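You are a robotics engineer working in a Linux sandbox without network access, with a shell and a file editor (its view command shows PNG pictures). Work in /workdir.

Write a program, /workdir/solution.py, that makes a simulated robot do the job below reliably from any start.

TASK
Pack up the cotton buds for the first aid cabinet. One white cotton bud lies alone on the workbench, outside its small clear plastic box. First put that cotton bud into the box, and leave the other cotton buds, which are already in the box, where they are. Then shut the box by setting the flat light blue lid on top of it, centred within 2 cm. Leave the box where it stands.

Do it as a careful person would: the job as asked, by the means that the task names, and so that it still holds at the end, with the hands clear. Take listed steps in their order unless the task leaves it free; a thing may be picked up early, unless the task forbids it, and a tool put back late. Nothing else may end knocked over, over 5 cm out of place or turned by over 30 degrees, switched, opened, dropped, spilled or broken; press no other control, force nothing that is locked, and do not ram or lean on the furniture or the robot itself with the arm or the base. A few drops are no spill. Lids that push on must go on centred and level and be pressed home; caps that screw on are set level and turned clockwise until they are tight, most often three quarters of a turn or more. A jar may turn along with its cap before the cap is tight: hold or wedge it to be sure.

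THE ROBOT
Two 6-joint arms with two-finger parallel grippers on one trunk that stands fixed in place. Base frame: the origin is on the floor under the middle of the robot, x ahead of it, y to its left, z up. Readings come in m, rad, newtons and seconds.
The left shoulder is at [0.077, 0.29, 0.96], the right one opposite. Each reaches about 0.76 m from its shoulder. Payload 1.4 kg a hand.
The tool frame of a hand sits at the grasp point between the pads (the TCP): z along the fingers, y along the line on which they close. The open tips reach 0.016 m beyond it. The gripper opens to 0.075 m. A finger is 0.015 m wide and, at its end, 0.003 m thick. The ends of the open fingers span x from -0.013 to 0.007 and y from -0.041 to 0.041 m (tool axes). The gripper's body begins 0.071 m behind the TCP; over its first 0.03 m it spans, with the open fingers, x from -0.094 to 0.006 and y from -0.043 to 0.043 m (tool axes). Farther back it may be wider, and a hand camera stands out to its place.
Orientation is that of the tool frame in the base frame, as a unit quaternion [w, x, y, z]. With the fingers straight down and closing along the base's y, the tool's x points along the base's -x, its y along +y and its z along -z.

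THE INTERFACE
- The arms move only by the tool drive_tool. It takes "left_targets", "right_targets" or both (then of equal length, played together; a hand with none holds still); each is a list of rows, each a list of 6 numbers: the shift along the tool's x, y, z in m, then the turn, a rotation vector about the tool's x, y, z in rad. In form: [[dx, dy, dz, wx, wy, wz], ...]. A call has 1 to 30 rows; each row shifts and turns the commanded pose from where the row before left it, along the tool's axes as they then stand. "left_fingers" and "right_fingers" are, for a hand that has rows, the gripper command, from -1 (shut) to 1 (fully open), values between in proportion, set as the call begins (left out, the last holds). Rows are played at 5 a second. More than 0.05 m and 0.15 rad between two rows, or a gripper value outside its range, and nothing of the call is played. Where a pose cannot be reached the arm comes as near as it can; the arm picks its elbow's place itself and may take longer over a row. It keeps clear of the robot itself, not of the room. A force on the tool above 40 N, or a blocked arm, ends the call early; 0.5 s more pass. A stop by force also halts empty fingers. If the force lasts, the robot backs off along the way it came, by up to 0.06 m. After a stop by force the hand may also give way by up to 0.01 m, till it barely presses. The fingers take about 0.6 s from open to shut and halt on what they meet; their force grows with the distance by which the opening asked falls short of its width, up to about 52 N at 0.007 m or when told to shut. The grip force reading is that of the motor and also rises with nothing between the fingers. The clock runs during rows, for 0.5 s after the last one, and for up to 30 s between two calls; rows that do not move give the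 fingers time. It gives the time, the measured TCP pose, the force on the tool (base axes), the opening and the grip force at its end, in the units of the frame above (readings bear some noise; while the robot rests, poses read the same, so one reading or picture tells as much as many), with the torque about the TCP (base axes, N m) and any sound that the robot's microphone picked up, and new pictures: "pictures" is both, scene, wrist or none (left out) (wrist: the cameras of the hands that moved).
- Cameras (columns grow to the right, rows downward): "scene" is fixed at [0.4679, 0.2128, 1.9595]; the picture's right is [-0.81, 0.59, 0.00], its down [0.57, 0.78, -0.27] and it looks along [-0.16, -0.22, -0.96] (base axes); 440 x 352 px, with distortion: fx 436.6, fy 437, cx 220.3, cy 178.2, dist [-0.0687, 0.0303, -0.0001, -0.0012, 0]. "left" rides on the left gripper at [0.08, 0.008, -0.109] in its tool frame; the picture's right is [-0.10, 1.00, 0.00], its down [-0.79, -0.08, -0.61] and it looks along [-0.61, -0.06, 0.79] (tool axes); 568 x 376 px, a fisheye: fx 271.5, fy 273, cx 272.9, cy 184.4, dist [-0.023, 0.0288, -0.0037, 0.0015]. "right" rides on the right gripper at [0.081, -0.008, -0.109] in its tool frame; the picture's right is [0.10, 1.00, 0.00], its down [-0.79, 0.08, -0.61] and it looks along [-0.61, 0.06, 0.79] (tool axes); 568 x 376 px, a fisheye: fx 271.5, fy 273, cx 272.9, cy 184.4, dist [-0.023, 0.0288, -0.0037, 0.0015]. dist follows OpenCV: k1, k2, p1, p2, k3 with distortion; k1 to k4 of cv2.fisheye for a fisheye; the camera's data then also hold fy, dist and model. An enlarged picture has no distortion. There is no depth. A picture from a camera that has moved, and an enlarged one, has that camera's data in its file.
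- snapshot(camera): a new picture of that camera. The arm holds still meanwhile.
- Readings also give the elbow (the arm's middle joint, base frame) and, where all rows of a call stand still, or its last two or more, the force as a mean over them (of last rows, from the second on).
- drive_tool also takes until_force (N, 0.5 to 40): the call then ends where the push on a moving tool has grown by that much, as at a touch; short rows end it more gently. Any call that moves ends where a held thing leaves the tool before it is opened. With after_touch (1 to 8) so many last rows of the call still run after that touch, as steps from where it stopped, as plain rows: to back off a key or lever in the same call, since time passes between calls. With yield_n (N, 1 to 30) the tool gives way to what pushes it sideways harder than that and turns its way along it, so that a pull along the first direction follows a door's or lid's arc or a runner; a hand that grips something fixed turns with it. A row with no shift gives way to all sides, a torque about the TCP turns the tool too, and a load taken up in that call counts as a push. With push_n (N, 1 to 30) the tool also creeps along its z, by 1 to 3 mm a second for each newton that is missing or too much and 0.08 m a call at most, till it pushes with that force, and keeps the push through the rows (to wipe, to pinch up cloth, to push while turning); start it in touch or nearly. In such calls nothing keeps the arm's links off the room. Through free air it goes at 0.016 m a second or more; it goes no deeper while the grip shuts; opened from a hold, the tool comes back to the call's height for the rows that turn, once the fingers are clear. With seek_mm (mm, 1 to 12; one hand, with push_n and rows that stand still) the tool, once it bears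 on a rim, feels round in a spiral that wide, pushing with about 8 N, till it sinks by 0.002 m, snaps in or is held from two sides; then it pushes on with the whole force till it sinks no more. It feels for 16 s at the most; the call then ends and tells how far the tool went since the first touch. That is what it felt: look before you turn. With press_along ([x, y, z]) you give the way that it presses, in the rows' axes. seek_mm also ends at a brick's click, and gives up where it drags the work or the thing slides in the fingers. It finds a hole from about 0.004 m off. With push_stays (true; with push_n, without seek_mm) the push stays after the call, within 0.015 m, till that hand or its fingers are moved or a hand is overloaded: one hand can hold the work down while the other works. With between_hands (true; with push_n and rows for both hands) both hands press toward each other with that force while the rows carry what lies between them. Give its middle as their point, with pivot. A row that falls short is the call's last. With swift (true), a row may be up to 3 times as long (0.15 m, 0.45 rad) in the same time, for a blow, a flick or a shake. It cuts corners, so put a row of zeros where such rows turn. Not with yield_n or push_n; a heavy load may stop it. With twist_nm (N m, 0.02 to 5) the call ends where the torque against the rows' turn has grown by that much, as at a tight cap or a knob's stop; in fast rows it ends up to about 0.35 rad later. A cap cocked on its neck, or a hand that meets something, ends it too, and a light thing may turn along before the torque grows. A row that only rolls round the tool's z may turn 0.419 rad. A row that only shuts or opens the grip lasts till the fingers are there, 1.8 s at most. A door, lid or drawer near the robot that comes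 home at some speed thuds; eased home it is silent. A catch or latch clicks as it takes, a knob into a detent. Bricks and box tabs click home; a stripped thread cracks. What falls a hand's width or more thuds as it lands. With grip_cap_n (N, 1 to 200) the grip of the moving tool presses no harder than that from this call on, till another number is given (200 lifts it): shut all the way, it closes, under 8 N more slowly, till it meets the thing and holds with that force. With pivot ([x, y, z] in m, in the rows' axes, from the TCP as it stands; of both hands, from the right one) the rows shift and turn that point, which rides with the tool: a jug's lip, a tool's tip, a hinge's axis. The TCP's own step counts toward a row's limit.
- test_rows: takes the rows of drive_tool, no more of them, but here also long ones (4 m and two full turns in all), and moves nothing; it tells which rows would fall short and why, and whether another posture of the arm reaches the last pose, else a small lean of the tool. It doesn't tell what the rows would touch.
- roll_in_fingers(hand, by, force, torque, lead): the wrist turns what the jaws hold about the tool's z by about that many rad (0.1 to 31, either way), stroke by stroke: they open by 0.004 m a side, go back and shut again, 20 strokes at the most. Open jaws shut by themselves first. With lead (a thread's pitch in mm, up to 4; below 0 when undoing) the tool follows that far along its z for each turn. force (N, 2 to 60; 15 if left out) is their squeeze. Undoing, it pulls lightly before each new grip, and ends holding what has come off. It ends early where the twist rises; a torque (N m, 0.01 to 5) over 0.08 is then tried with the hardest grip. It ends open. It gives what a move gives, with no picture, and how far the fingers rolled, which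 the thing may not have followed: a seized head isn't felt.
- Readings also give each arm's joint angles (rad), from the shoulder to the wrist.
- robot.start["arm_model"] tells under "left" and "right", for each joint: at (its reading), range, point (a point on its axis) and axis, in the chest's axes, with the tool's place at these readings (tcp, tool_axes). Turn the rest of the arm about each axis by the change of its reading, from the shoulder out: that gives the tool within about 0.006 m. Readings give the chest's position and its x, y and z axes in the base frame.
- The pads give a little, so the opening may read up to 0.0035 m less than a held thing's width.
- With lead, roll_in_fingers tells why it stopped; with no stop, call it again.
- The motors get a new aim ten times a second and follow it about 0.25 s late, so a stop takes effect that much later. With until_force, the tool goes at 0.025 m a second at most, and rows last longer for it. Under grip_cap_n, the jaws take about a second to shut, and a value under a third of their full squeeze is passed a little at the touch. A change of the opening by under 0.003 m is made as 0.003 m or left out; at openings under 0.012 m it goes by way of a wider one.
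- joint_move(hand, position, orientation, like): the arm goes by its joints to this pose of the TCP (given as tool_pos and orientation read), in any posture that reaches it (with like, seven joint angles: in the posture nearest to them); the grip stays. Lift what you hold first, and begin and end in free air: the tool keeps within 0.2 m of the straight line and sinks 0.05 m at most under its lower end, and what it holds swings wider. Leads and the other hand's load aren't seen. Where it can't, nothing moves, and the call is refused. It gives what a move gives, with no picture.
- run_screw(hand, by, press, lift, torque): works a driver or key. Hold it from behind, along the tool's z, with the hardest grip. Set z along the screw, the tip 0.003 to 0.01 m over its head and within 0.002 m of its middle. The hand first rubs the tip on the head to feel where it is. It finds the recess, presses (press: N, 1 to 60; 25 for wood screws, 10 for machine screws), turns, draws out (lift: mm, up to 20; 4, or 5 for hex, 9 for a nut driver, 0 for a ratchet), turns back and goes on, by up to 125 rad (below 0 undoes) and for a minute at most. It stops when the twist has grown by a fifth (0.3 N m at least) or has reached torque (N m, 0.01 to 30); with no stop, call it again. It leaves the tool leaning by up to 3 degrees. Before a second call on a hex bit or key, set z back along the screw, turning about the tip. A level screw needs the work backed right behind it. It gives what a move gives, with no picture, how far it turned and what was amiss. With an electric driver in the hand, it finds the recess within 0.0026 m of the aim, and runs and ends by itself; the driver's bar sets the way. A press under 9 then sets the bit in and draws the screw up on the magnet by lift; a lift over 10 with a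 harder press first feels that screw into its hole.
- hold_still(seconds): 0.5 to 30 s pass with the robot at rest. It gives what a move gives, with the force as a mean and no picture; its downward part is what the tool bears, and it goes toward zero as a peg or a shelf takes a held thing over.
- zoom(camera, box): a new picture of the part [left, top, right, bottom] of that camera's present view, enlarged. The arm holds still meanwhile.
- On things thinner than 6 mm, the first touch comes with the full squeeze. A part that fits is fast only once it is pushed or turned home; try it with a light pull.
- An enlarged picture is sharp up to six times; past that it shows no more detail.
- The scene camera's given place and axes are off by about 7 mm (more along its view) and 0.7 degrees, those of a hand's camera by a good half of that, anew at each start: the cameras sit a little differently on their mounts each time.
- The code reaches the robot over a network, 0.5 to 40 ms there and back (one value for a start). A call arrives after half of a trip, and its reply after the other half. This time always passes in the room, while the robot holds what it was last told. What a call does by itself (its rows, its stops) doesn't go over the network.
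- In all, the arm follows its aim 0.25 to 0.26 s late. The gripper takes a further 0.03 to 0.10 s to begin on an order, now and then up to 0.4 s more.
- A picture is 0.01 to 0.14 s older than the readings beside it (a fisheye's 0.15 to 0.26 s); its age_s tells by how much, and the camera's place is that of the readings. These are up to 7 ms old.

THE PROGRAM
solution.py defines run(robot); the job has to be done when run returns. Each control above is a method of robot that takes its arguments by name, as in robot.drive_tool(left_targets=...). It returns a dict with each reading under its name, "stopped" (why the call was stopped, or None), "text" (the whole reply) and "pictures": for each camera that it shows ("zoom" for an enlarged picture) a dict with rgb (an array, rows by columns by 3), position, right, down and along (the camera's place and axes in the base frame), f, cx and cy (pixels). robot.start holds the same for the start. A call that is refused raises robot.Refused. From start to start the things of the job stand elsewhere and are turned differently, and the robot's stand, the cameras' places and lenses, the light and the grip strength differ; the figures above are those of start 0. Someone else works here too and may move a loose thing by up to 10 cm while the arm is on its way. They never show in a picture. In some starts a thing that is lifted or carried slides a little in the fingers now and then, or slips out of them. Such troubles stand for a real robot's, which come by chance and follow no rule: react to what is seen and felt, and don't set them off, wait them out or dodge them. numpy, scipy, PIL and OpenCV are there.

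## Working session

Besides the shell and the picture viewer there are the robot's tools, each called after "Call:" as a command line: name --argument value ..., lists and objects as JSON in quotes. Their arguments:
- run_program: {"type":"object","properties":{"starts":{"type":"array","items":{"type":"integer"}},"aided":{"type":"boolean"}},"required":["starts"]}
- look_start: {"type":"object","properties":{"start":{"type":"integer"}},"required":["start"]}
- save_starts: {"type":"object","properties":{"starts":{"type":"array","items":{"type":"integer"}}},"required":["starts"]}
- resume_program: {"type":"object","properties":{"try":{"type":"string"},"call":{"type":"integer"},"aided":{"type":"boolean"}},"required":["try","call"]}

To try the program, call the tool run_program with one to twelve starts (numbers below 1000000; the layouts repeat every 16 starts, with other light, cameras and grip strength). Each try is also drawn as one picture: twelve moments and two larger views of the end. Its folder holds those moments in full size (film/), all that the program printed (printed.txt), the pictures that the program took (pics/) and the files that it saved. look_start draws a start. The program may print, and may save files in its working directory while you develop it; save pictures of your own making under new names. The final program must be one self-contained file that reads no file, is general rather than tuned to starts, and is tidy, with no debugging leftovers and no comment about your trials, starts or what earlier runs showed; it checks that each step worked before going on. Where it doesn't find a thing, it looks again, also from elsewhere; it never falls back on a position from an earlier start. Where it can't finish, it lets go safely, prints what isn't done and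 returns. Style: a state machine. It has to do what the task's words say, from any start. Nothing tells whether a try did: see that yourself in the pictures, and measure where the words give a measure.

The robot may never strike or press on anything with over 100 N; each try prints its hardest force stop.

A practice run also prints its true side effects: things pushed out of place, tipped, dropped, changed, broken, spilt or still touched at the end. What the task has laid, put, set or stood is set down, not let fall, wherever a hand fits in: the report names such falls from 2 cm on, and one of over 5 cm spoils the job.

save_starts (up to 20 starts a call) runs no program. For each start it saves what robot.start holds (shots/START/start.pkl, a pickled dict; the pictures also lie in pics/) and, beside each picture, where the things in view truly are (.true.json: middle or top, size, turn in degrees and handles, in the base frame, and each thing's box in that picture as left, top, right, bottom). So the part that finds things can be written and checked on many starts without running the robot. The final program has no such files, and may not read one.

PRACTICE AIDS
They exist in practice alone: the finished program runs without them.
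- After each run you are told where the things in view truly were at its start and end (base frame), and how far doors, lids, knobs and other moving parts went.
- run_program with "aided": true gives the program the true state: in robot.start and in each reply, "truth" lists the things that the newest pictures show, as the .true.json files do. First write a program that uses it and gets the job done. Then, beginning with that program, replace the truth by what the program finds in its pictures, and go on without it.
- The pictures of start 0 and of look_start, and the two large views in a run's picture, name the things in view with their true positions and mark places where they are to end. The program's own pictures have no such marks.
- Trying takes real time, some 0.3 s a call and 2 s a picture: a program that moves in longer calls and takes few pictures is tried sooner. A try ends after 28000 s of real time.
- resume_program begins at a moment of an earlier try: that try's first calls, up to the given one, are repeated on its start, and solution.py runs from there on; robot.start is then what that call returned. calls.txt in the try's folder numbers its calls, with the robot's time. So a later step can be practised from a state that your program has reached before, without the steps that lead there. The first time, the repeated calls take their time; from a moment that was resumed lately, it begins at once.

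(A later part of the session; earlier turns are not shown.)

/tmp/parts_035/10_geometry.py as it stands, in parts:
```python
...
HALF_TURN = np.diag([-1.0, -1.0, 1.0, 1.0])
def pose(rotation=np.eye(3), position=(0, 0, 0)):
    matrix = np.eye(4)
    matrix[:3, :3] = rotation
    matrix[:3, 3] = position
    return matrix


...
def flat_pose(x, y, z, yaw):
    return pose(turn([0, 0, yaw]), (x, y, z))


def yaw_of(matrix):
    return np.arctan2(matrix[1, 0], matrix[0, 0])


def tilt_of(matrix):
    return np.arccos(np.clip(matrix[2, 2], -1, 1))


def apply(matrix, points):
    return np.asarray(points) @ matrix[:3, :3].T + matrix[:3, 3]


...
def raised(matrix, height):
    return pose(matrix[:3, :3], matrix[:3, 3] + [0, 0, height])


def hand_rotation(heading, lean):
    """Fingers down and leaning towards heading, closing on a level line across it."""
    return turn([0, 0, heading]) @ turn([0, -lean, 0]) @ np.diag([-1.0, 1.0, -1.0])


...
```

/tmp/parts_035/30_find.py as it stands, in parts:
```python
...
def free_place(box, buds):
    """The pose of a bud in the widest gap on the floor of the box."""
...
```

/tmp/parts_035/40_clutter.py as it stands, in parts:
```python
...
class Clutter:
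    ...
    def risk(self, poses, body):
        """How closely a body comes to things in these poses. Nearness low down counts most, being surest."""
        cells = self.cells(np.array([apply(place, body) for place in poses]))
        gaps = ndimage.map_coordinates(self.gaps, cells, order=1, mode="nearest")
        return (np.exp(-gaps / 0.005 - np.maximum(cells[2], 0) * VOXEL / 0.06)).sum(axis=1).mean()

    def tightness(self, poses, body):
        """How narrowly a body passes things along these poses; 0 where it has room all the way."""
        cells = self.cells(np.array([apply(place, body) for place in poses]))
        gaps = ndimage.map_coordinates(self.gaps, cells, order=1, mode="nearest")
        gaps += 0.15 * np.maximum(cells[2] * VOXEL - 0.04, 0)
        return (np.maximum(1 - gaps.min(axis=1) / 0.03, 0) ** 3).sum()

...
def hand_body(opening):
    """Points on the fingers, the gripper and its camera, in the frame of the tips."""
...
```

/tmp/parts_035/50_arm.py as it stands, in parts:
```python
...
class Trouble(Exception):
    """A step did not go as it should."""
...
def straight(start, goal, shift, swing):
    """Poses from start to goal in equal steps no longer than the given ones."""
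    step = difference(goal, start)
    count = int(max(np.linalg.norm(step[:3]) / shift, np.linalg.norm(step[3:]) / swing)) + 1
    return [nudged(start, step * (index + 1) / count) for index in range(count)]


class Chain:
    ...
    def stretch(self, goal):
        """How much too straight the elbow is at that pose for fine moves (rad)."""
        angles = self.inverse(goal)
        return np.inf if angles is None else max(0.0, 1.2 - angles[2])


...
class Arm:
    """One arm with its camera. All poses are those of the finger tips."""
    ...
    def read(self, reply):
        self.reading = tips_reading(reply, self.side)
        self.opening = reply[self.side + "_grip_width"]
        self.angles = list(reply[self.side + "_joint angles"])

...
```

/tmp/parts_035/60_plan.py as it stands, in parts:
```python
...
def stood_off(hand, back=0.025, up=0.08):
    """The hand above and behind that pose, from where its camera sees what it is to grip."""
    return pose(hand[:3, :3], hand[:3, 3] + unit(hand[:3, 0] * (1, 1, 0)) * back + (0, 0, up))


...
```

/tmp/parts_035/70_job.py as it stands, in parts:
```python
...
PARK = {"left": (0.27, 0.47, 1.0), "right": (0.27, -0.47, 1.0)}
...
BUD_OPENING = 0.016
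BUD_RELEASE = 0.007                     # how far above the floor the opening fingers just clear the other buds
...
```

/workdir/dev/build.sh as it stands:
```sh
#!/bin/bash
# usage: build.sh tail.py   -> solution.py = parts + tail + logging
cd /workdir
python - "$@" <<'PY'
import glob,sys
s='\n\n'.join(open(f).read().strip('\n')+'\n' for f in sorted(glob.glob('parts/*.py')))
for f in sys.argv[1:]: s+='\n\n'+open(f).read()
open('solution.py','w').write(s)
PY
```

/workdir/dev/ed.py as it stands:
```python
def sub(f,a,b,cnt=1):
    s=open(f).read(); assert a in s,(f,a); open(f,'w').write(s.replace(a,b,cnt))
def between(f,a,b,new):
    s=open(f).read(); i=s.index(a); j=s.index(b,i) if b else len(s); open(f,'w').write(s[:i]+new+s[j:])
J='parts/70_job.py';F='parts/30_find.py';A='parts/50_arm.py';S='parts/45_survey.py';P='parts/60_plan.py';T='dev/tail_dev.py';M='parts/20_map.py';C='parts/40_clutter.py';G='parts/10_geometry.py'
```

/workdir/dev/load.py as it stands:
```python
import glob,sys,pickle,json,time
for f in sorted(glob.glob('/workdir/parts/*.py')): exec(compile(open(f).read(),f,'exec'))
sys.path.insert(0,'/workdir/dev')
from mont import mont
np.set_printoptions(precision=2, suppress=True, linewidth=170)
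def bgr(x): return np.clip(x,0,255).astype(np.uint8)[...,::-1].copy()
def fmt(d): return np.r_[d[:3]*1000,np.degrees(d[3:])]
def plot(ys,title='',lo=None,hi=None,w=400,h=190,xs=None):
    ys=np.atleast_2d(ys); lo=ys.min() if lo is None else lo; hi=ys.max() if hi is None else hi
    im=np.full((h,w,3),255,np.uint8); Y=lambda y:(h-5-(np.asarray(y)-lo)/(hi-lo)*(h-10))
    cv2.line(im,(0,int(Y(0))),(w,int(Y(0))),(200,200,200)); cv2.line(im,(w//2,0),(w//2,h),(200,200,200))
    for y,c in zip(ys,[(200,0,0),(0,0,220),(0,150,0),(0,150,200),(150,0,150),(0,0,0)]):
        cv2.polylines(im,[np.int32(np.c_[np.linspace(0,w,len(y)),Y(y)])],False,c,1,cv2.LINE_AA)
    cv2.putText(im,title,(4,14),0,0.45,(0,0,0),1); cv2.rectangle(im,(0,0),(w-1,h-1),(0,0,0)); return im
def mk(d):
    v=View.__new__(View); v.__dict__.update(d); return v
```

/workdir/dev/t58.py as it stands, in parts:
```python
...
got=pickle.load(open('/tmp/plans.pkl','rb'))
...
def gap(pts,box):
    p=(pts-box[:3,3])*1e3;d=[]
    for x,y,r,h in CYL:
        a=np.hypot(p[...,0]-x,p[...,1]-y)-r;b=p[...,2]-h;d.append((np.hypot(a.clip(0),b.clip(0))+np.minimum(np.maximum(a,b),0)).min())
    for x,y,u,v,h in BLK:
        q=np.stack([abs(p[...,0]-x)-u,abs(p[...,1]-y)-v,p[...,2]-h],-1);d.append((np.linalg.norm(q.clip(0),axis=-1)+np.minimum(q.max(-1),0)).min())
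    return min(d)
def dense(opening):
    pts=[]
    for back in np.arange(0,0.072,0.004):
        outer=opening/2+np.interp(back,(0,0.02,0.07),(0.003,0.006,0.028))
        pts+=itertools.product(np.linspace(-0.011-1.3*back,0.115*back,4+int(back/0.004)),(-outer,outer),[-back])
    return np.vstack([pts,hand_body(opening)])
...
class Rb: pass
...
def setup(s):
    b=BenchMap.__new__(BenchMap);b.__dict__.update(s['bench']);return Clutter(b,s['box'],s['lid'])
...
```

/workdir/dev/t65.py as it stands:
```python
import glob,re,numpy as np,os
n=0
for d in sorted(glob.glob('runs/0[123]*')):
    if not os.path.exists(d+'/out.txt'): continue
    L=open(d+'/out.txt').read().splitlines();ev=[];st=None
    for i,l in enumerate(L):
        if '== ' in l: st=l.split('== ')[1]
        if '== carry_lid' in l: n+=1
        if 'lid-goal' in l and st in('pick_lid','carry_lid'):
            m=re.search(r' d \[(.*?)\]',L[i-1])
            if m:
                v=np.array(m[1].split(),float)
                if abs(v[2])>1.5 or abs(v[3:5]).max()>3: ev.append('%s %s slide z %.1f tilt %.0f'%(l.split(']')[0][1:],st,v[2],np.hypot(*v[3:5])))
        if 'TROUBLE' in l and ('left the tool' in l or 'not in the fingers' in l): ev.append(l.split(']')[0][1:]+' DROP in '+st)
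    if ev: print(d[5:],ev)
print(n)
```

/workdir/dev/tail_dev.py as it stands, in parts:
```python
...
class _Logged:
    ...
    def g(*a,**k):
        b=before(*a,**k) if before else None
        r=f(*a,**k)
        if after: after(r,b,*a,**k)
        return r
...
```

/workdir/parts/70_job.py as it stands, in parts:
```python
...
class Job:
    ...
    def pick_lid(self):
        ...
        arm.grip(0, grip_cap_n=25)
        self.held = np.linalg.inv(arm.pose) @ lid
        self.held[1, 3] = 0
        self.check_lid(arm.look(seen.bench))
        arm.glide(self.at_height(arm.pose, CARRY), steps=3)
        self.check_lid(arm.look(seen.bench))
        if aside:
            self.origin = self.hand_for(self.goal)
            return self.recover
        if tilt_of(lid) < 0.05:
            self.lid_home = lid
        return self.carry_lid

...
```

```bash
cd /workdir && python - <<'E'
exec(open('dev/ed.py').read())
sub(J,'''            return self.recover
        if tilt_of(lid) < 0.05:''','''            return self.recover
        if np.linalg.inv(self.held)[2, 3] > -0.002:
            raise Trouble("the lid is sliding out of the fingers")
        if tilt_of(lid) < 0.05:''')
E
cat dev/t58.py; ls -la /tmp/plans.pkl
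```

```text
"""true clearances of planned grips and ways. usage: t58.py real|random N"""
exec(open('dev/load.py').read())
import os
if os.environ.get('PATCH'): exec(open(os.environ['PATCH']).read())
got=pickle.load(open('/tmp/plans.pkl','rb'))
CYL=[(100,60,23,50),(110,-15,23,50),(220,40,26,99),(60,290,28,20),(60,290,17,54),(90,420,48,34),(240,130,20,112)]
BLK=[(220,230,13,36,105),(240,340,13,36,105)]
def gap(pts,box):
    p=(pts-box[:3,3])*1e3;d=[]
    for x,y,r,h in CYL:
        a=np.hypot(p[...,0]-x,p[...,1]-y)-r;b=p[...,2]-h;d.append((np.hypot(a.clip(0),b.clip(0))+np.minimum(np.maximum(a,b),0)).min())
    for x,y,u,v,h in BLK:
        q=np.stack([abs(p[...,0]-x)-u,abs(p[...,1]-y)-v,p[...,2]-h],-1);d.append((np.linalg.norm(q.clip(0),axis=-1)+np.minimum(q.max(-1),0)).min())
    return min(d)
def dense(opening):
    pts=[]
    for back in np.arange(0,0.072,0.004):
        outer=opening/2+np.interp(back,(0,0.02,0.07),(0.003,0.006,0.028))
        pts+=itertools.product(np.linspace(-0.011-1.3*back,0.115*back,4+int(back/0.004)),(-outer,outer),[-back])
    return np.vstack([pts,hand_body(opening)])
def sweep(poses,body,box):
    ps=[poses[0]]
    for g in poses[1:]: ps+=straight(ps[-1],g,0.004,0.04)
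    return gap(np.array([apply(p,body) for p in ps]),box)
class Rb: pass
def trial(s,lid,clutter,what='lid'):
    r=Rb();r.start=s['robot'];arms=[Arm(r,side) for side in PARK];box=s['box'];h=box[2,3]
    for a in arms: a.reading=pose(hand_rotation(0,0.3),PARK[a.side])
    arms[0].mount=np.eye(4)
    at=lambda p,z:raised(p,h+z-p[2,3]);op=globals().get('LID_OPENING',FULL_OPENING)
    try:
        note=''
        if what=='lid':
            for k in range(3):
                ch=choose_grip(arms,clutter,lid,raised(box,SEATED),LID[2]-0.002,np.arange(-0.032,0.033,0.008),op,[],AWKWARD if k<2 else np.inf)
                if ch is not None: break
                sh=choose_shift(arms,clutter,lid);top=flat_pose(*lid[:3,3],0);c2=choose_grip(arms,clutter,top,nudged(top,sh),-TOUCH,(-0.015,0),0,[])
                if c2 is None: return None,note+'no reach to clear'
                h0=c2[1]@c2[3]
                note+='CLEAR %s %s gaps lid %.0f>%.0f>%.0f hand %.0f e %.2f; '%((sh[:2]*1e3).round(),c2[0].side[0],gap(apply(lid,LID_TOP),box),sweep([lid,nudged(lid,sh)],LID_TOP,box),gap(apply(nudged(lid,sh),LID_TOP),box),sweep([stood_off(h0),raised(h0,.02),h0,nudged(h0,sh),stood_off(nudged(h0,sh))],dense(0),box),c2[0].chain.inverse(h0)[2])
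                lid=nudged(lid,sh)
            if ch is None: return None,note+'no reach'
            arm,lid,goal,grip=ch
        else: op=BUD_OPENING;arm,lid,goal,grip=choose_grip(arms,clutter,lid,raised(free_place(box,s['boxed']),BUD_RELEASE),0.001,[0],op,[])
        pick,place=lid@grip,goal@grip;arm.opening=0.075
        g0=sweep([arm.pose,*choose_way(arm,clutter,stood_off(pick))],dense(0.075),box)
        g1=sweep([stood_off(pick),raised(pick,0.025),pick],dense(op),box)
        arm.reading=at(pick,CARRY);arm.opening=0.058 if what=='lid' else 0.002;load=apply(np.linalg.inv(grip),LID_TOP-(0,0,LID[2]) if what=='lid' else BUD_AXIS[::12])
        t=time.time();way=choose_way(arm,clutter,at(place,CARRY),load);t=time.time()-t
        g2=sweep([arm.pose,*way],np.vstack([dense(arm.opening),load]),box)
        g3=sweep([at(place,CARRY),place,at(place,0.05),at(stood_off(place),0.09)],dense(op),box)
    except Trouble as e: return None,str(e)
    el=[arm.chain.inverse(p)[2] for p in (pick,place)]
    ln=np.linalg.norm(np.diff([p[:3,3] for p in (arm.pose,*way)],axis=0),axis=1).sum()
    top=max(p[2,3] for p in way)-h
    return (g0,g1,g2,g3,*el,ln*1e3,top*1e3,t),note+'%s yaw %4.0f>%4.0f lean %2.0f slide %3.0f'%(arm.side[0],np.degrees(yaw_of(lid)),np.degrees(yaw_of(goal)),np.degrees(np.arcsin(-grip[2,0])),grip[0,3]*1e3)
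def setup(s):
    b=BenchMap.__new__(BenchMap);b.__dict__.update(s['bench']);return Clutter(b,s['box'],s['lid'])
if __name__=='__main__':
  rng=np.random.default_rng(1);res=[];mode=sys.argv[1]
  for lay in sorted(got):
    for s in got[lay][:2 if mode=='real' and lay in(4,7,11) else 1]:
        c=setup(s);box=s['box']
        for i in range(1 if mode=='real' else int(sys.argv[2])):
            lid=s['lid']
            while mode!='real':
                if mode=='random': lid=flat_pose(box[0,3]+rng.uniform(0.02,0.14),box[1,3]+rng.uniform(0.11,0.225),lid[2,3],0)
                elif mode=='moved':
                    a=rng.uniform(0,6.28);lid=flat_pose(*(s['lid'][:2,3]+rng.uniform(.04,.1)*np.array([np.cos(a),np.sin(a)])),lid[2,3],rng.uniform(-.5,.5))
                else:
                    a=rng.uniform(0,6.28);b=s['loose'][0] if s['loose'] else nudged(box,np.array([-.01,.22,0.002,0,0,0]));lid=flat_pose(*(b[:2,3]+rng.uniform(.04,.1)*np.array([np.cos(a),np.sin(a)])),b[2,3],-1.05+rng.uniform(-.5,.5))
                    pts=apply(lid,BUD_AXIS)
                    if gap(pts,box)>10 and inset(pts,box,BOX).max()<-0.01 and lid[0,3]>box[0,3]-0.07: break
                    continue
                pts=apply(lid,LID_TOP)
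                if gap(pts,box)>(5 if mode=='random' else 10) and inset(pts,box,BOX).max()<-0.01: break
            g,txt=trial(s,lid,c,'bud' if mode=='bud' else 'lid')
            if g is not None: res.append(g)
            if mode=='real' or g is None or 'CLEAR' in txt or min(g[:4])<6 or min(g[4:6])<0.7: print(lay,s['start'],((lid-box)[:2,3]*1e3).round(),txt,'' if g is None else 'gaps %3.0f %3.0f %3.0f %3.0f elbow %.2f %.2f len %.0f top %.0f cpu %.1f'%g,flush=True)
  print(np.percentile(res,(0,5,25,50,100),axis=0))
-rw-r--r-- 1 agent agent 18939993 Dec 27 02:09 /tmp/plans.pkl
```

```bash
cd /workdir && timeout 560 python dev/t58.py bud 8 | cut -c1-170
```

```text
2 3010 [ 69. 233.] l yaw  -36> -90 lean 35 slide   0 gaps  27  -8  19  37 elbow 1.84 1.13 len 264 top 40 cpu 0.6
2 3010 [ 22. 275.] l yaw  -71> -90 lean 35 slide   0 gaps  28  -0  18  37 elbow 1.95 1.13 len 292 top 40 cpu 0.6
3 3011 [ 45. 223.] l yaw  -65> -90 lean 30 slide   0 gaps  30   1  28  41 elbow 1.77 1.24 len 229 top 40 cpu 0.6
3 3011 [ 39. 245.] l yaw  -45> -90 lean 30 slide   0 gaps  27   1  21  41 elbow 1.92 1.24 len 256 top 40 cpu 0.7
4 3012 [ 31. 254.] l yaw  -73> -90 lean 25 slide   0 gaps  27  -7  16  46 elbow 1.77 1.15 len 262 top 40 cpu 0.6
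5 3013 [ 14. 281.] l yaw  -76> -90 lean 35 slide   0 gaps  30   6  24  31 elbow 1.95 1.27 len 299 top 40 cpu 0.6
6 3014 [ 28. 259.] l yaw  -57> -90 lean 35 slide   0 gaps  27   0  19  37 elbow 1.98 1.14 len 296 top 40 cpu 0.6
7 3015 [ 39. 232.] l yaw  -50> -90 lean 25 slide   0 gaps  27   4  30  46 elbow 1.99 1.19 len 258 top 40 cpu 0.5
7 3015 [ 43. 141.] l yaw  -88> -90 lean 30 slide   0 gaps  63  -4  27  41 elbow 1.69 1.33 len 155 top 40 cpu 0.4
8 104 [ 35. 182.] l yaw  -88> -90 lean 35 slide   0 gaps  50   6  25  37 elbow 1.60 1.16 len 210 top 40 cpu 0.4
8 104 [ 36. 175.] l yaw  -84> -90 lean 35 slide   0 gaps  48   6  25  37 elbow 1.62 1.16 len 205 top 40 cpu 0.5
8 104 [ 60. 187.] l yaw  -82> -90 lean 35 slide   0 gaps  54   6  26  37 elbow 1.52 1.16 len 224 top 40 cpu 0.5
10 1018 [ 31. 238.] l yaw  -77> -90 lean 35 slide   0 gaps  27  -8  20  37 elbow 1.78 1.06 len 286 top 40 cpu 0.5
11 3019 [ 51. 183.] l yaw  -71> -90 lean 35 slide   0 gaps  49   6  34  37 elbow 1.65 1.10 len 196 top 40 cpu 0.5
11 3019 [ 22. 282.] l yaw  -67> -90 lean 35 slide   0 gaps  31  -2  16  37 elbow 1.97 1.10 len 309 top 40 cpu 0.7
12 1020 [ 13. 286.] l yaw  -67> -90 lean 35 slide   0 gaps  36   5  23  43 elbow 2.03 1.40 len 301 top 40 cpu 0.7
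13 1021 [ 35. 249.] l yaw  -32> -90 lean 35 slide   0 gaps  29   5  25  37 elbow 2.02 1.09 len 257 top 40 cpu 0.5
14 1022 [ 21. 267.] l yaw  -65> -90 lean 25 slide   0 gaps  28   1  22  46 elbow 2.05 1.19 len 298 top 40 cpu 0.4
15 1023 [ 47. 228.] l yaw  -44> -90 lean 35 slide   0 gaps  27   4  27  37 elbow 1.86 1.08 len 289 top 40 cpu 0.5
15 1023 [ 39. 227.] l yaw  -71> -90 lean 35 slide   0 gaps  29  -4  25  37 elbow 1.73 1.08 len 232 top 40 cpu 0.4
15 1023 [ 73. 181.] l yaw  -81> -90 lean 35 slide   0 gaps  54   6  26  37 elbow 1.35 1.08 len 285 top 40 cpu 0.4
[[ 27.3   -7.51  15.77  30.81   1.     1.06 128.89  40.     0.36]
 [ 27.32  -0.08  20.67  36.55   1.2    1.06 143.8   40.     0.4 ]
 [ 44.69  11.72  28.17  36.83   1.67   1.1  174.72  40.     0.45]
 [ 61.68  35.2   40.49  40.5    1.89   1.15 217.71  40.     0.49]
 [118.25  99.31  79.28  56.44   2.42   2.05 336.48  40.     0.73]]
```

```bash
cd /workdir && cat > dev/t66.py <<'E'
"""where did moved things end up"""
import glob,re,numpy as np,os,pickle
for d in sorted(glob.glob('runs/0[123]*')):
    if not os.path.exists(d+'/out.txt'): continue
    L=open(d+'/out.txt').read().splitlines();prev=None;tr=None
    for l in L:
        if 'TROUBLE' in l: tr=l.split('TROUBLE ')[1][:40]
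        m=re.search(r'  h \S+ lid \[(.*?)\] box \[(.*?)\].*loose (.*)',l)
        if m:
            lid,box=np.array(m[1].split(),float),np.array(m[2].split(),float)
            b=re.search(r'array\(\[(.*?)\]',m[3]);bud=np.array(b[1].split(','),float) if b else None
            cur=dict(lid=lid,box=box,bud=bud)
            if prev and tr and ('no longer' in tr or 'not where' in tr):
                for k in cur:
                    if cur[k] is not None and prev[k] is not None and np.linalg.norm((cur[k]-prev[k])[:2])>15: print(d[5:],k,(cur[k]-prev[k])[[0,1,5]].round(),'to box',(cur[k]-box)[:2].round())
            prev=cur;tr=None
E
python dev/t66.py | awk '!s[substr($1,5) $2]++'
```

```text
013_start4 bud [  3. -88.  -9.] to box [ -2. 133.]
013_start7 bud [100.   1. 150.] to box [ 91. 222.]
014_start11 bud [ 31. -67.  -1.] to box [ 23. 154.]
014_start2 bud [ 37. -38.   0.] to box [ 26. 183.]
016_start0 bud [ 79. -10.  -2.] to box [ 71. 211.]
016_start12 bud [12. 74.  6.] to box [  1. 295.]
017_start13 lid [-64. -34. 172.] to box [ 28. 185.]
017_start14 lid [-84.  25.   2.] to box [ 25. 214.]
018_start1011 bud [  7. -70.  -8.] to box [ -4. 142.]
018_start1015 bud [66.  0. -2.] to box [ 53. 222.]
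023_start1016 bud [-12.  65.  -2.] to box [-21. 285.]
023_start1019 bud [-22. -97.   5.] to box [-28. 122.]
023_start1020 bud [ -6. -96.   9.] to box [-17. 124.]
026_start1016 lid [-72.  15.  -0.] to box [ 33. 189.]
026_start1017 bud [-22. -95.  -8.] to box [-30. 126.]
026_start1021 bud [-51.   0.  -1.] to box [-60. 221.]
027_start3014 lid [-78.  30.  12.] to box [ 30. 210.]
030_start3014 bud [-43. -38.  -6.] to box [-52. 183.]
030_start3015 bud [-19.  70.  -0.] to box [-30. 291.]
031_start1019 lid [-62.  51. 169.] to box [-20. 217.]
031_start3035 bud [-3. 73. -6.] to box [-12. 294.]
032_start3019 bud [ 23.  67. -25.] to box [ 14. 288.]
035_start4001 bud [-4. 55. -3.] to box [-13. 275.]
035_start4002 bud [-10. -87.  -4.] to box [-21. 133.]
035_start4003 bud [-9. 86. -6.] to box [-20. 307.]
035_start4005 bud [-2. 73. 12.] to box [-13. 293.]
035_start4006 bud [-26. -60.   6.] to box [-36. 161.]
```

```bash
cd /workdir && cat > dev/t67.py <<'E'
import sys
sys.argv=['x']
__name__='t'
exec(open('dev/t58.py').read())
for lay,xy,yaw in ((15,(39,227),-71),(10,(31,238),-77),(7,(43,141),-88),(11,(22,282),-67)):
    s=got[lay][0];c=setup(s);box=s['box'];bud=flat_pose(box[0,3]+xy[0]/1e3,box[1,3]+xy[1]/1e3,box[2,3]+.0023,np.radians(yaw))
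    r=Rb();r.start=s['robot'];arms=[Arm(r,side) for side in PARK];goal=raised(free_place(box,s['boxed']),BUD_RELEASE);body=hand_body(BUD_OPENING)
    print(lay,xy)
    for arm,st,en in ((arms[0],bud,goal if yaw_of(goal)<0 else goal@HALF_TURN),(arms[1],bud@HALF_TURN,goal if yaw_of(goal)>0 else goal@HALF_TURN)):
        for lean in (15,20,25,30,35):
            grip=pose(hand_rotation(0,np.radians(lean)),(0,0,-.001));pick,place=st@grip,en@grip
            above=[pose(h[:3,:3],(*h[:2,3],box[2,3]+.05)) for h in (pick,place)]
            slack=arm.chain.slack([stood_off(pick),pick]+straight(*above,.08,.5)+[place,stood_off(place)])
            D=dense(BUD_OPENING);pts=apply(pick,D);g=[gap(p[None],box) for p in pts];k=np.argmin(g)
            print('  ',arm.side,lean,'risk %.2f %.2f tight %.2f'%(*[c.risk([h,raised(h,.02),stood_off(h)],body) for h in(pick,place)],c.tightness([pick,raised(pick,.02),stood_off(pick)],body)),'slack %.2f stretch %.2f'%(slack,arm.chain.stretch(place)),'true gap %.0f'%g[k],(D[k]*1e3).round(),'z %.0f'%((pts[k,2]-box[2,3])*1e3))
E
python dev/t67.py
```

```text
15 (39, 227)
   left 15 risk 0.43 3.49 tight 1.15 slack 0.00 stretch inf true gap 15 [  7.  33. -64.] z 61
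   left 20 risk 0.74 3.35 tight 1.41 slack 0.00 stretch inf true gap 9 [  7.  33. -64.] z 59
   left 25 risk 1.04 3.26 tight 1.73 slack 0.27 stretch 0.51 true gap 4 [  7.  33. -64.] z 56
   left 30 risk 1.41 3.22 tight 1.81 slack 0.57 stretch 0.29 true gap -1 [  7.  33. -64.] z 53
   left 35 risk 1.82 3.25 tight 1.91 slack 0.66 stretch 0.12 true gap -4 [  7.  33. -64.] z 50
   right 15 risk 2.30 3.49 tight 1.48 slack 0.00 stretch 0.00 true gap 2 [-58. -23. -40.] z 55
   right 20 risk 1.90 3.35 tight 1.39 slack 0.00 stretch 0.00 true gap 5 [-58. -21. -36.] z 55
   right 25 risk 1.36 3.26 tight 1.08 slack 0.00 stretch 0.00 true gap 9 [-58. -21. -36.] z 58
   right 30 risk 0.97 3.22 tight 0.95 slack 0.00 stretch 0.00 true gap 13 [-57. -21. -35.] z 60
   right 35 risk 0.79 3.24 tight 1.44 slack 0.00 stretch 0.00 true gap 11 [  95.    0. -140.] z 61
10 (31, 238)
   left 15 risk 0.86 3.49 tight 1.29 slack 0.00 stretch inf true gap 7 [  7.  32. -60.] z 57
   left 20 risk 1.24 3.35 tight 1.58 slack 0.00 stretch inf true gap 2 [  7.  32. -60.] z 55
   left 25 risk 1.59 3.26 tight 1.66 slack 0.15 stretch 0.57 true gap -1 [  7.  32. -60.] z 53
   left 30 risk 2.00 3.22 tight 1.92 slack 0.52 stretch 0.32 true gap -4 [  7.  32. -60.] z 50
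   left 35 risk 2.47 3.25 tight 1.98 slack 0.64 stretch 0.14 true gap -8 [  7.  32. -60.] z 46
   right 15 risk 2.53 3.49 tight 1.54 slack 0.00 stretch 0.00 true gap 1 [-53. -23. -40.] z 54
   right 20 risk 2.10 3.35 tight 1.38 slack 0.00 stretch 0.00 true gap 2 [-58. -21. -36.] z 55
   right 25 risk 1.72 3.26 tight 1.31 slack 0.00 stretch 0.00 true gap 5 [-57. -21. -35.] z 57
   right 30 risk 1.38 3.22 tight 1.24 slack 0.00 stretch 0.00 true gap 8 [-53. -19. -32.] z 55
   right 35 risk 0.98 3.24 tight 1.01 slack 0.00 stretch 0.00 true gap 12 [-53. -19. -32.] z 58
7 (43, 141)
   left 15 risk 0.27 3.49 tight 0.44 slack 0.34 stretch 0.39 true gap 21 [-69.  25. -45.] z 63
   left 20 risk 0.37 3.35 tight 0.99 slack 0.50 stretch 0.18 true gap 19 [  95.   30. -110.] z 72
   left 25 risk 0.43 3.26 tight 1.22 slack 0.65 stretch 0.01 true gap 7 [  95.   30. -110.] z 61
   left 30 risk 0.59 3.22 tight 1.50 slack 0.68 stretch 0.00 true gap -3 [  95.   30. -110.] z 49
   left 35 risk 0.91 3.25 tight 1.79 slack 0.65 stretch 0.00 true gap -6 [  95.   30. -110.] z 37
   right 15 risk 0.01 3.49 tight 0.06 slack 0.47 stretch 0.00 true gap 39 [  95.  -30. -110.] z 83
   right 20 risk 0.02 3.35 tight 0.08 slack 0.54 stretch 0.00 true gap 31 [  95.  -30. -110.] z 72
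   right 25 risk 0.02 3.26 tight 0.08 slack 0.51 stretch 0.00 true gap 21 [  95.  -30. -110.] z 61
   right 30 risk 0.03 3.22 tight 0.10 slack 0.49 stretch 0.00 true gap 15 [  95.  -30. -110.] z 49
   right 35 risk 0.07 3.24 tight 0.17 slack 0.47 stretch 0.00 true gap 13 [  95.  -30. -110.] z 37
11 (22, 282)
   left 15 risk 6.17 3.49 tight 1.70 slack 0.00 stretch inf true gap -3 [-21.  25. -44.] z 49
   left 20 risk 6.20 3.35 tight 1.73 slack 0.00 stretch inf true gap -3 [-21.  25. -44.] z 50
   left 25 risk 5.98 3.26 tight 1.68 slack 0.28 stretch 0.50 true gap -2 [-13.  13. -12.] z 18
   left 30 risk 5.77 3.22 tight 1.67 slack 0.58 stretch 0.27 true gap -2 [-12.  12.  -8.] z 14
   left 35 risk 5.75 3.25 tight 1.65 slack 0.54 stretch 0.10 true gap -2 [-17.  12.  -8.] z 18
   right 15 risk 5.66 3.49 tight 1.73 slack 0.00 stretch 0.00 true gap -5 [ -5. -26. -48.] z 49
   right 20 risk 5.81 3.35 tight 1.71 slack 0.00 stretch 0.00 true gap -4 [ -5. -26. -48.] z 48
   right 25 risk 6.13 3.26 tight 1.72 slack 0.00 stretch 0.00 true gap -5 [-10. -26. -48.] z 49
   right 30 risk 6.16 3.22 tight 1.74 slack 0.00 stretch 0.00 true gap -3 [-16. -25. -44.] z 47
   right 35 risk 6.19 3.24 tight 1.77 slack 0.00 stretch 0.00 true gap -3 [-21. -25. -44.] z 49
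```

```bash
cd /workdir && dev/build.sh dev/tail_dev.py && cp -r parts /tmp/parts_036
```

```text
(no output)
```

Call:
run_program --starts '[4008,4009,4010,4011,4012,4013,4014,4015]' --aided true

```text
start 4008: the program ran to its end; ended at 259 s after 241 calls; force stops 0; side effects: none; picture: runs/036_start4008/film.png
truly, at the start (base frame, m): cotton bud middle [0.42, 0.1, 0.782], turned -60.0 degrees; cotton bud box middle [0.43, -0.12, 0.791], turned -90.0 degrees; cotton bud box lid middle [0.535, 0.054, 0.784], turned 0.0 degrees; cotton bud middle [0.409, -0.12, 0.784], turned -90.0 degrees; cotton bud middle [0.415, -0.122, 0.784], turned -90.0 degrees; cotton bud middle [0.421, -0.118, 0.784], turned -90.0 degrees; cotton bud middle [0.433, -0.121, 0.784], turned -90.0 degrees; cotton bud middle [0.439, -0.118, 0.784], turned -90.0 degrees; cotton bud middle [0.445, -0.122, 0.784], turned -90.0 degrees; cotton bud middle [0.451, -0.119, 0.784], turned -90.0 degrees; bandage roll middle [0.54, -0.135, 0.805]; bandage roll middle [0.53, -0.06, 0.805]; spare shelf middle [0.43, 0.63, 0.789], turned -89.0 degrees; wax tin middle [0.52, 0.3, 0.797], turned -90.0 degrees; lid middle [0.65, -0.08, 0.87], turned -90.0 degrees; pill bottle middle [0.65, -0.08, 0.828], turned -90.0 degrees
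truly, at the end (base frame, m): cotton bud middle [0.423, -0.124, 0.784], turned -90.0 degrees; cotton bud box middle [0.427, -0.123, 0.791], turned -90.0 degrees; cotton bud box lid middle [0.428, -0.123, 0.8], turned -90.0 degrees; spare shelf middle [0.43, 0.63, 0.789], turned -89.0 degrees; wax tin middle [0.52, 0.3, 0.797], turned -90.0 degrees; wax applicator middle [0.49, 0.17, 0.807], turned -90.0 degrees; cotton bud middle [0.406, -0.123, 0.784], turned -90.0 degrees; cotton bud middle [0.417, -0.121, 0.784], turned -90.0 degrees; cotton bud middle [0.43, -0.124, 0.784], turned -90.0 degrees; cotton bud middle [0.436, -0.121, 0.784], turned -90.0 degrees; cotton bud middle [0.449, -0.122, 0.784], turned -90.0 degrees
Trouble: the cotton bud is no longer where it was
Done: the cotton bud is in the box and the lid is on.

start 4009: the program ran to its end; ended at 206 s after 248 calls; force stops 0; side effects: none; picture: runs/036_start4009/film.png
truly, at the start (base frame, m): cotton bud middle [0.42, 0.1, 0.782], turned -60.0 degrees; cotton bud box middle [0.43, -0.12, 0.791], turned -90.0 degrees; cotton bud box lid middle [0.505, 0.04, 0.784], turned 0.0 degrees; cotton bud middle [0.409, -0.12, 0.784], turned -90.0 degrees; cotton bud middle [0.415, -0.122, 0.784], turned -90.0 degrees; cotton bud middle [0.421, -0.118, 0.784], turned -90.0 degrees; cotton bud middle [0.433, -0.121, 0.784], turned -90.0 degrees; cotton bud middle [0.439, -0.118, 0.784], turned -90.0 degrees; cotton bud middle [0.445, -0.122, 0.784], turned -90.0 degrees; cotton bud middle [0.451, -0.119, 0.784], turned -90.0 degrees; spare shelf middle [0.43, 0.63, 0.789], turned -89.0 degrees; wax tin middle [0.52, 0.3, 0.797], turned -90.0 degrees; bandage roll middle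 [0.53, -0.06, 0.805]; bandage roll middle [0.54, -0.135, 0.805]; wax applicator middle [0.49, 0.17, 0.807], turned -90.0 degrees; lid middle [0.65, -0.08, 0.87], turned -90.0 degrees
truly, at the end (base frame, m): cotton bud middle [0.424, -0.123, 0.784], turned -91.0 degrees; cotton bud box middle [0.426, -0.123, 0.791], turned -90.0 degrees; cotton bud box lid middle [0.426, -0.123, 0.8], turned -91.0 degrees; spare shelf middle [0.43, 0.63, 0.789], turned -89.0 degrees; wax tin middle [0.52, 0.3, 0.797], turned -90.0 degrees; wax applicator middle [0.49, 0.17, 0.807], turned -90.0 degrees; cotton bud middle [0.405, -0.123, 0.784], turned -91.0 degrees; cotton bud middle [0.411, -0.125, 0.784], turned -91.0 degrees; cotton bud middle [0.417, -0.121, 0.784], turned -90.0 degrees; cotton bud middle [0.429, -0.124, 0.784], turned -90.0 degrees
Done: the cotton bud is in the box and the lid is on.

start 4010: the program ran to its end; ended at 195 s after 227 calls; force stops 0; side effects: none; picture: runs/036_start4010/film.png
truly, at the start (base frame, m): cotton bud middle [0.42, 0.1, 0.782], turned -60.0 degrees; cotton bud box middle [0.43, -0.12, 0.791], turned -90.0 degrees; cotton bud box lid middle [0.528, 0.046, 0.784], turned 0.0 degrees; cotton bud middle [0.409, -0.12, 0.784], turned -90.0 degrees; cotton bud middle [0.415, -0.122, 0.784], turned -90.0 degrees; cotton bud middle [0.421, -0.118, 0.784], turned -90.0 degrees; cotton bud middle [0.433, -0.121, 0.784], turned -90.0 degrees; cotton bud middle [0.439, -0.118, 0.784], turned -90.0 degrees; cotton bud middle [0.445, -0.122, 0.784], turned -90.0 degrees; cotton bud middle [0.451, -0.119, 0.784], turned -90.0 degrees; wax applicator middle [0.49, 0.17, 0.807], turned -90.0 degrees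; bandage roll middle [0.53, -0.06, 0.805]; bandage roll middle [0.54, -0.135, 0.805]; wax tin middle [0.52, 0.3, 0.797], turned -90.0 degrees; lid middle [0.65, -0.08, 0.87], turned -90.0 degrees; box of gauze pads middle [0.65, 0.11, 0.832], turned -96.0 degrees
truly, at the end (base frame, m): cotton bud middle [0.423, -0.121, 0.784], turned -90.0 degrees; cotton bud box middle [0.426, -0.124, 0.791], turned -90.0 degrees; cotton bud box lid middle [0.426, -0.124, 0.8], turned -90.0 degrees; spare shelf middle [0.43, 0.63, 0.789], turned -89.0 degrees; wax tin middle [0.52, 0.3, 0.797], turned -90.0 degrees; wax applicator middle [0.49, 0.17, 0.807], turned -90.0 degrees; cotton bud middle [0.405, -0.124, 0.784], turned -90.0 degrees; cotton bud middle [0.411, -0.125, 0.784], turned -90.0 degrees; cotton bud middle [0.417, -0.122, 0.784], turned -90.0 degrees; cotton bud middle [0.429, -0.124, 0.784], turned -90.0 degrees; cotton bud middle [0.441, -0.126, 0.784], turned -90.0 degrees; cotton bud middle [0.435, -0.122, 0.784], turned -91.0 degrees; hinge middle [0.652, 0.526, 0.783], turned -80.0 degrees
Done: the cotton bud is in the box and the lid is on.

start 4011: the program ran to its end; ended at 248 s after 273 calls; force stops 0; side effects: none; picture: runs/036_start4011/film.png
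truly, at the start (base frame, m): cotton bud middle [0.42, 0.1, 0.782], turned -60.0 degrees; cotton bud box middle [0.43, -0.12, 0.791], turned -90.0 degrees; cotton bud box lid middle [0.56, -0.001, 0.784], turned 0.0 degrees; cotton bud middle [0.409, -0.12, 0.784], turned -90.0 degrees; cotton bud middle [0.415, -0.122, 0.784], turned -90.0 degrees; cotton bud middle [0.421, -0.118, 0.784], turned -90.0 degrees; cotton bud middle [0.433, -0.121, 0.784], turned -90.0 degrees; cotton bud middle [0.439, -0.118, 0.784], turned -90.0 degrees; cotton bud middle [0.445, -0.122, 0.784], turned -90.0 degrees; cotton bud middle [0.451, -0.119, 0.784], turned -90.0 degrees; bandage roll middle [0.54, -0.135, 0.805]; bandage roll middle [0.53, -0.06, 0.805]; spare shelf middle [0.43, 0.63, 0.789], turned -89.0 degrees; wax tin middle [0.52, 0.3, 0.797], turned -90.0 degrees; lid middle [0.65, -0.08, 0.87], turned -90.0 degrees; pill bottle middle [0.65, -0.08, 0.828], turned -90.0 degrees
truly, at the end (base frame, m): cotton bud middle [0.426, -0.123, 0.784], turned -92.0 degrees; cotton bud box middle [0.429, -0.124, 0.791], turned -90.0 degrees; cotton bud box lid middle [0.429, -0.123, 0.8], turned -90.0 degrees; spare shelf middle [0.43, 0.63, 0.789], turned -89.0 degrees; wax tin middle [0.52, 0.3, 0.797], turned -90.0 degrees; wax applicator middle [0.49, 0.17, 0.807], turned -90.0 degrees; cotton bud middle [0.408, -0.124, 0.784], turned -90.0 degrees; cotton bud middle [0.414, -0.125, 0.784], turned -90.0 degrees
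Trouble: the cotton bud is no longer where it was
Done: the cotton bud is in the box and the lid is on.

start 4012: the program ran to its end; ended at 177 s after 210 calls; force stops 0; side effects: none; picture: runs/036_start4012/film.png
truly, at the start (base frame, m): cotton bud middle [0.42, 0.15, 0.782], turned -60.0 degrees; cotton bud box middle [0.43, -0.07, 0.791], turned -90.0 degrees; cotton bud box lid middle [0.541, 0.116, 0.784], turned 0.0 degrees; cotton bud middle [0.409, -0.07, 0.784], turned -90.0 degrees; cotton bud middle [0.415, -0.072, 0.784], turned -90.0 degrees; cotton bud middle [0.421, -0.068, 0.784], turned -90.0 degrees; cotton bud middle [0.433, -0.071, 0.784], turned -90.0 degrees; cotton bud middle [0.439, -0.068, 0.784], turned -90.0 degrees; cotton bud middle [0.445, -0.072, 0.784], turned -90.0 degrees; cotton bud middle [0.451, -0.069, 0.784], turned -90.0 degrees; wax applicator middle [0.49, 0.22, 0.807], turned -90.0 degrees; bandage roll middle [0.54, -0.085, 0.805]; bandage roll middle [0.53, -0.01, 0.805]; wax tin middle [0.52, 0.35, 0.797], turned -90.0 degrees; lid middle [0.65, -0.03, 0.87], turned -90.0 degrees; box of gauze pads middle [0.65, 0.16, 0.832], turned -96.0 degrees
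truly, at the end (base frame, m): cotton bud middle [0.424, -0.072, 0.784], turned -89.0 degrees; cotton bud box middle [0.428, -0.073, 0.791], turned -90.0 degrees; cotton bud box lid middle [0.429, -0.072, 0.8], turned -90.0 degrees; spare shelf middle [0.43, 0.68, 0.789], turned -89.0 degrees; wax tin middle [0.52, 0.35, 0.797], turned -90.0 degrees; wax applicator middle [0.49, 0.22, 0.807], turned -90.0 degrees
Done: the cotton bud is in the box and the lid is on.

start 4013: the program ran to its end; ended at 237 s after 250 calls; force stops 0; side effects: none; picture: runs/036_start4013/film.png
truly, at the start (base frame, m): cotton bud middle [0.42, 0.1, 0.782], turned -60.0 degrees; cotton bud box middle [0.43, -0.12, 0.791], turned -90.0 degrees; cotton bud box lid middle [0.523, 0.099, 0.784], turned 0.0 degrees; cotton bud middle [0.409, -0.12, 0.784], turned -90.0 degrees; cotton bud middle [0.415, -0.122, 0.784], turned -90.0 degrees; cotton bud middle [0.421, -0.118, 0.784], turned -90.0 degrees; cotton bud middle [0.433, -0.121, 0.784], turned -90.0 degrees; cotton bud middle [0.439, -0.118, 0.784], turned -90.0 degrees; cotton bud middle [0.445, -0.122, 0.784], turned -90.0 degrees; cotton bud middle [0.451, -0.119, 0.784], turned -90.0 degrees; bandage roll middle [0.53, -0.06, 0.805]; bandage roll middle [0.54, -0.135, 0.805]; spare shelf middle [0.43, 0.63, 0.789], turned -89.0 degrees; wax tin middle [0.52, 0.3, 0.797], turned -90.0 degrees; lid middle [0.65, -0.08, 0.87], turned -90.0 degrees; pill bottle middle [0.65, -0.08, 0.828], turned -90.0 degrees
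truly, at the end (base frame, m): cotton bud box middle [0.43, -0.12, 0.791], turned -90.0 degrees; cotton bud box lid middle [0.43, -0.12, 0.8], turned -90.0 degrees; spare shelf middle [0.43, 0.63, 0.789], turned -89.0 degrees; wax tin middle [0.52, 0.3, 0.797], turned -90.0 degrees; wax applicator middle [0.49, 0.17, 0.807], turned -90.0 degrees; cotton bud middle [0.409, -0.12, 0.784], turned -90.0 degrees; hinge middle [0.652, 0.526, 0.783], turned -80.0 degrees
Trouble: the left arm stopped short: stopped in row 12 (left hand): the held thing left the tool; the commanded pose is now the measured one
Trouble: the left arm stopped short: stopped in row 9 (left hand): the held thing left the tool; the commanded pose is now the measured one
Done: the cotton bud is in the box and the lid is on.

start 4014: the program ran to its end; ended at 199 s after 210 calls; force stops 0; side effects: none; picture: runs/036_start4014/film.png
truly, at the start (base frame, m): cotton bud middle [0.37, 0.1, 0.782], turned -60.0 degrees; cotton bud box middle [0.38, -0.12, 0.791], turned -90.0 degrees; cotton bud box lid middle [0.49, 0.068, 0.784], turned 0.0 degrees; cotton bud middle [0.359, -0.12, 0.784], turned -90.0 degrees; cotton bud middle [0.365, -0.122, 0.784], turned -90.0 degrees; cotton bud middle [0.371, -0.118, 0.784], turned -90.0 degrees; cotton bud middle [0.383, -0.121, 0.784], turned -90.0 degrees; cotton bud middle [0.389, -0.118, 0.784], turned -90.0 degrees; cotton bud middle [0.395, -0.122, 0.784], turned -90.0 degrees; cotton bud middle [0.401, -0.119, 0.784], turned -90.0 degrees; wax applicator middle [0.44, 0.17, 0.807], turned -90.0 degrees; bandage roll middle [0.49, -0.135, 0.805]; bandage roll middle [0.48, -0.06, 0.805]; wax tin middle [0.47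, 0.3, 0.797], turned -90.0 degrees; lid middle [0.6, -0.08, 0.87], turned -90.0 degrees; box of gauze pads middle [0.6, 0.11, 0.832], turned -96.0 degrees
truly, at the end (base frame, m): cotton bud box middle [0.381, -0.121, 0.791], turned -90.0 degrees; cotton bud box lid middle [0.381, -0.121, 0.8], turned -90.0 degrees; spare shelf middle [0.38, 0.63, 0.789], turned -89.0 degrees; wax tin middle [0.47, 0.3, 0.797], turned -90.0 degrees; hinge middle [0.602, 0.526, 0.783], turned -80.0 degrees; wax applicator middle [0.44, 0.17, 0.807], turned -90.0 degrees; cotton bud middle [0.372, -0.119, 0.784], turned -90.0 degrees; cotton bud middle [0.391, -0.12, 0.784], turned -90.0 degrees; screw tin middle [0.62, 0.39, 0.79], turned -98.0 degrees; hinge middle [0.6, 0.616, 0.783], turned -90.0 degrees; bandage roll middle [0.49, -0.135, 0.805]
Done: the cotton bud is in the box and the lid is on.

start 4015: the program ran to its end; ended at 229 s after 235 calls; force stops 0; side effects: none; picture: runs/036_start4015/film.png
truly, at the start (base frame, m): cotton bud middle [0.42, 0.1, 0.782], turned -60.0 degrees; cotton bud box middle [0.43, -0.12, 0.791], turned -90.0 degrees; cotton bud box lid middle [0.457, 0.007, 0.784], turned 0.0 degrees; cotton bud middle [0.409, -0.12, 0.784], turned -90.0 degrees; cotton bud middle [0.415, -0.122, 0.784], turned -90.0 degrees; cotton bud middle [0.421, -0.118, 0.784], turned -90.0 degrees; cotton bud middle [0.433, -0.121, 0.784], turned -90.0 degrees; cotton bud middle [0.439, -0.118, 0.784], turned -90.0 degrees; cotton bud middle [0.445, -0.122, 0.784], turned -90.0 degrees; cotton bud middle [0.451, -0.119, 0.784], turned -90.0 degrees; bandage roll middle [0.54, -0.135, 0.805]; bandage roll middle [0.53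, -0.06, 0.805]; spare shelf middle [0.43, 0.63, 0.789], turned -89.0 degrees; wax tin middle [0.52, 0.3, 0.797], turned -90.0 degrees; lid middle [0.65, -0.08, 0.87], turned -90.0 degrees; pill bottle middle [0.65, -0.08, 0.828], turned -90.0 degrees
truly, at the end (base frame, m): cotton bud middle [0.429, -0.12, 0.784], turned -90.0 degrees; cotton bud box middle [0.431, -0.122, 0.791], turned -90.0 degrees; cotton bud box lid middle [0.431, -0.121, 0.8], turned -90.0 degrees; spare shelf middle [0.43, 0.63, 0.789], turned -89.0 degrees; wax tin middle [0.52, 0.3, 0.797], turned -90.0 degrees; wax applicator middle [0.49, 0.17, 0.807], turned -90.0 degrees; cotton bud middle [0.41, -0.121, 0.784], turned -90.0 degrees; cotton bud middle [0.422, -0.12, 0.784], turned -90.0 degrees; cotton bud middle [0.434, -0.122, 0.784], turned -90.0 degrees; hinge middle [0.652, 0.526, 0.783], turned -80.0 degrees
Trouble: the cotton bud is no longer where it was
Done: the cotton bud is in the box and the lid is on.
```

```bash
cd /workdir; python dev/sum.py 036 | cut -c1-200; python dev/t65.py | grep '^036'; python - <<'E'
import pickle,glob
for d in sorted(glob.glob('/workdir/runs/03[56]_*')):
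    L=[c for c in pickle.load(open(d+'/log.pkl','rb')) if c[0]!='note']
    best=None
    for n,(name,kw,r) in enumerate(L):
        if name in('snapshot','zoom') and kw['camera']=='scene':
            t=r['truth'];t=t if isinstance(t,list) else t['things']
            box=[x for x in t if x['name']=='cotton bud box'];lid=[x for x in t if x['name']=='cotton bud box lid']
            if box and lid and lid[0]['centre'][2]<0.79:
                c=box[0]['centre'];b=[x['centre'] for x in t if x['name']=='cotton bud']
                best=(n,sum(abs(p[0]-c[0])<.026 and abs(p[1]-c[1])<.01 and p[2]<.79 for p in b),len(b))
    print(d[-9:],best,end='; ')
E
```

```text
036_start4012 210 177s S pb lb S pl c h d lo ce r S end | look>=0.74 lidmin 0.70 box []
     grip left yaw -60 -> -90 lean 25 slide 0 | grip left yaw 0 -> -90 lean 30 slide 0 | glides 18 med err [0.3 0.4 0.4]
     draws ['[ 2. 0. 39.]', '[ 4. 3. 38.]', '[ 4. 4. 31.]', '[ 1. 0. 29.]', '[ 0. -1. 20.]']
036_start4009 248 206s S pb lb S pl c h d lo ce r S end | look>=0.71 lidmin 0.23 box []
     grip left yaw -60 -> -90 lean 35 slide 0 | grip left yaw 1 -> -90 lean 35 slide -16 | glides 23 med err [0.5 0.5 0.6]
     draws ['[ 2. 1. 39.]', '[ 7. -8. 40.]', '[ 6. 1. 38.]', '[ 3. 2. 29.]', '[ 4. 2. 29.]', '[ 3. 0. 29.]', '[ 0. 0. 28.]', '[ 0. -1. 20.]']
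036_start4010 227 195s S pb lb S pl c h d lo ce r S end | look>=0.65 lidmin 0.77 box []
     grip left yaw -61 -> -91 lean 35 slide 0 | grip left yaw -1 -> -91 lean 35 slide -8 | glides 19 med err [0.3 0.5 0.6]
     draws ['[ 1. 1. 40.]', '[ 4. 2. 41.]', '[ 2. 3. 26.]', '[ 4. 3. 29.]', '[ 2. 1. 29.]', '[ 0. 0. 30.]', '[-1. 0. 21.]']
036_start4014 210 199s S pb lb S pl c h d lo ce r S end | look>=0.63 lidmin 0.83 box []
     grip right yaw 120 -> 90 lean 35 slide 0 | grip left yaw 0 -> -90 lean 30 slide 0 | glides 17 med err [0.6 0.2 0.5]
     draws ['[-5. 3. 42.]', '[-4. 2. 31.]', '[-1. 0. 30.]', '[ 1. -1. 20.]']
036_start4013 250 237s S pb lb S pl CLEAR S pl c REC S pl c REC S pl S end | look>=0.73 lidmin 0.00 box []
     grip left yaw -60 -> -90 lean 35 slide 0 | grip left yaw 0 -> 0 lean 25 slide 0 | grip left yaw -1 -> -90 lean 35 slide 0 | grip left yaw -43 -> -90 lean 35 slide 0 | grip left yaw -89 -> -43 lea
     [160 152s] STOPPED stopped in row 12 (left hand): the held thing left the tool; the commanded pose is now the measured one
     [160 152s] TROUBLE the left arm stopped short: stopped in row 12 (left hand): the held thing left the tool; the commanded pose is now the measured one
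     [217 209s] STOPPED stopped in row 9 (left hand): the held thing left the tool; the commanded pose is now the measured one
     [217 209s] TROUBLE the left arm stopped short: stopped in row 9 (left hand): the held thing left the tool; the commanded pose is now the measured one
036_start4015 235 229s S pb REC S pb lb S pl c h d lo ce r S end | look>=0.57 lidmin 0.57 box []
     grip left yaw -60 -> -90 lean 35 slide 0 | grip left yaw -59 -> -90 lean 35 slide 0 | grip left yaw 0 -> -90 lean 35 slide 0 | glides 19 med err [0.7 0.4 0.8]
     [24 31s] TROUBLE the cotton bud is no longer where it was
     draws ['[-4. 3. 37.]', '[-3. 3. 31.]', '[ 0. 0. 30.]', '[ 0. 0. 21.]']
036_start4011 273 248s S pb REC S pb lb S pl CLEAR S pl c h d lo ce r S end | look>=0.67 lidmin 0.70 box []
     grip left yaw -60 -> -90 lean 30 slide 0 | grip left yaw -53 -> -90 lean 35 slide 0 | grip right yaw 0 -> 0 lean 35 slide 0 | grip left yaw -0 -> -90 lean 35 slide -16 | glides 18 med err [0.6 0.
     [36 25s] TROUBLE the cotton bud is no longer where it was
     draws ['[ 2. 0. 38.]', '[ 3. 5. 38.]', '[ 5. 4. 30.]', '[ 1. 0. 28.]', '[-1. -1. 21.]']
036_start4008 241 258s S pb REC S pb lb S pl c h d lo ce r S end | look>=0.20 lidmin 0.67 box []
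     grip left yaw -60 -> -90 lean 35 slide 0 | grip left yaw -37 -> -90 lean 35 slide 0 | grip left yaw 0 -> -90 lean 35 slide -8 | glides 18 med err [0.5 0.2 0.8]
     [24 27s] TROUBLE the cotton bud is no longer where it was
     draws ['[ 1. 0. 38.]', '[ 4. 3. 40.]', '[ 4. 3. 31.]', '[ 2. 1. 28.]', '[ 1. 0. 30.]', '[ 0. -1. 20.]']
036_start4009 ['150 132s carry_lid slide z -2.7 tilt 4', '154 138s carry_lid slide z -1.9 tilt 5']
036_start4013 ['160 152s DROP in carry_lid', '217 209s DROP in carry_lid']
start4000 (98, 3, 3); start4001 (139, 8, 8); start4002 (121, 8, 8); start4003 (122, 1, 1); start4004 (100, 1, 1); start4005 (230, 1, 1); start4006 (125, 3, 3); start4007 (110, 8, 8); start4008 (117, 8, 8); start4009 (114, 3, 3); start4010 (102, 5, 5); start4011 (162, 3, 3); start4012 (96, 1, 1); start4013 (175, 7, 7); start4014 (94, 8, 8); start4015 (133, 5, 5); 
```

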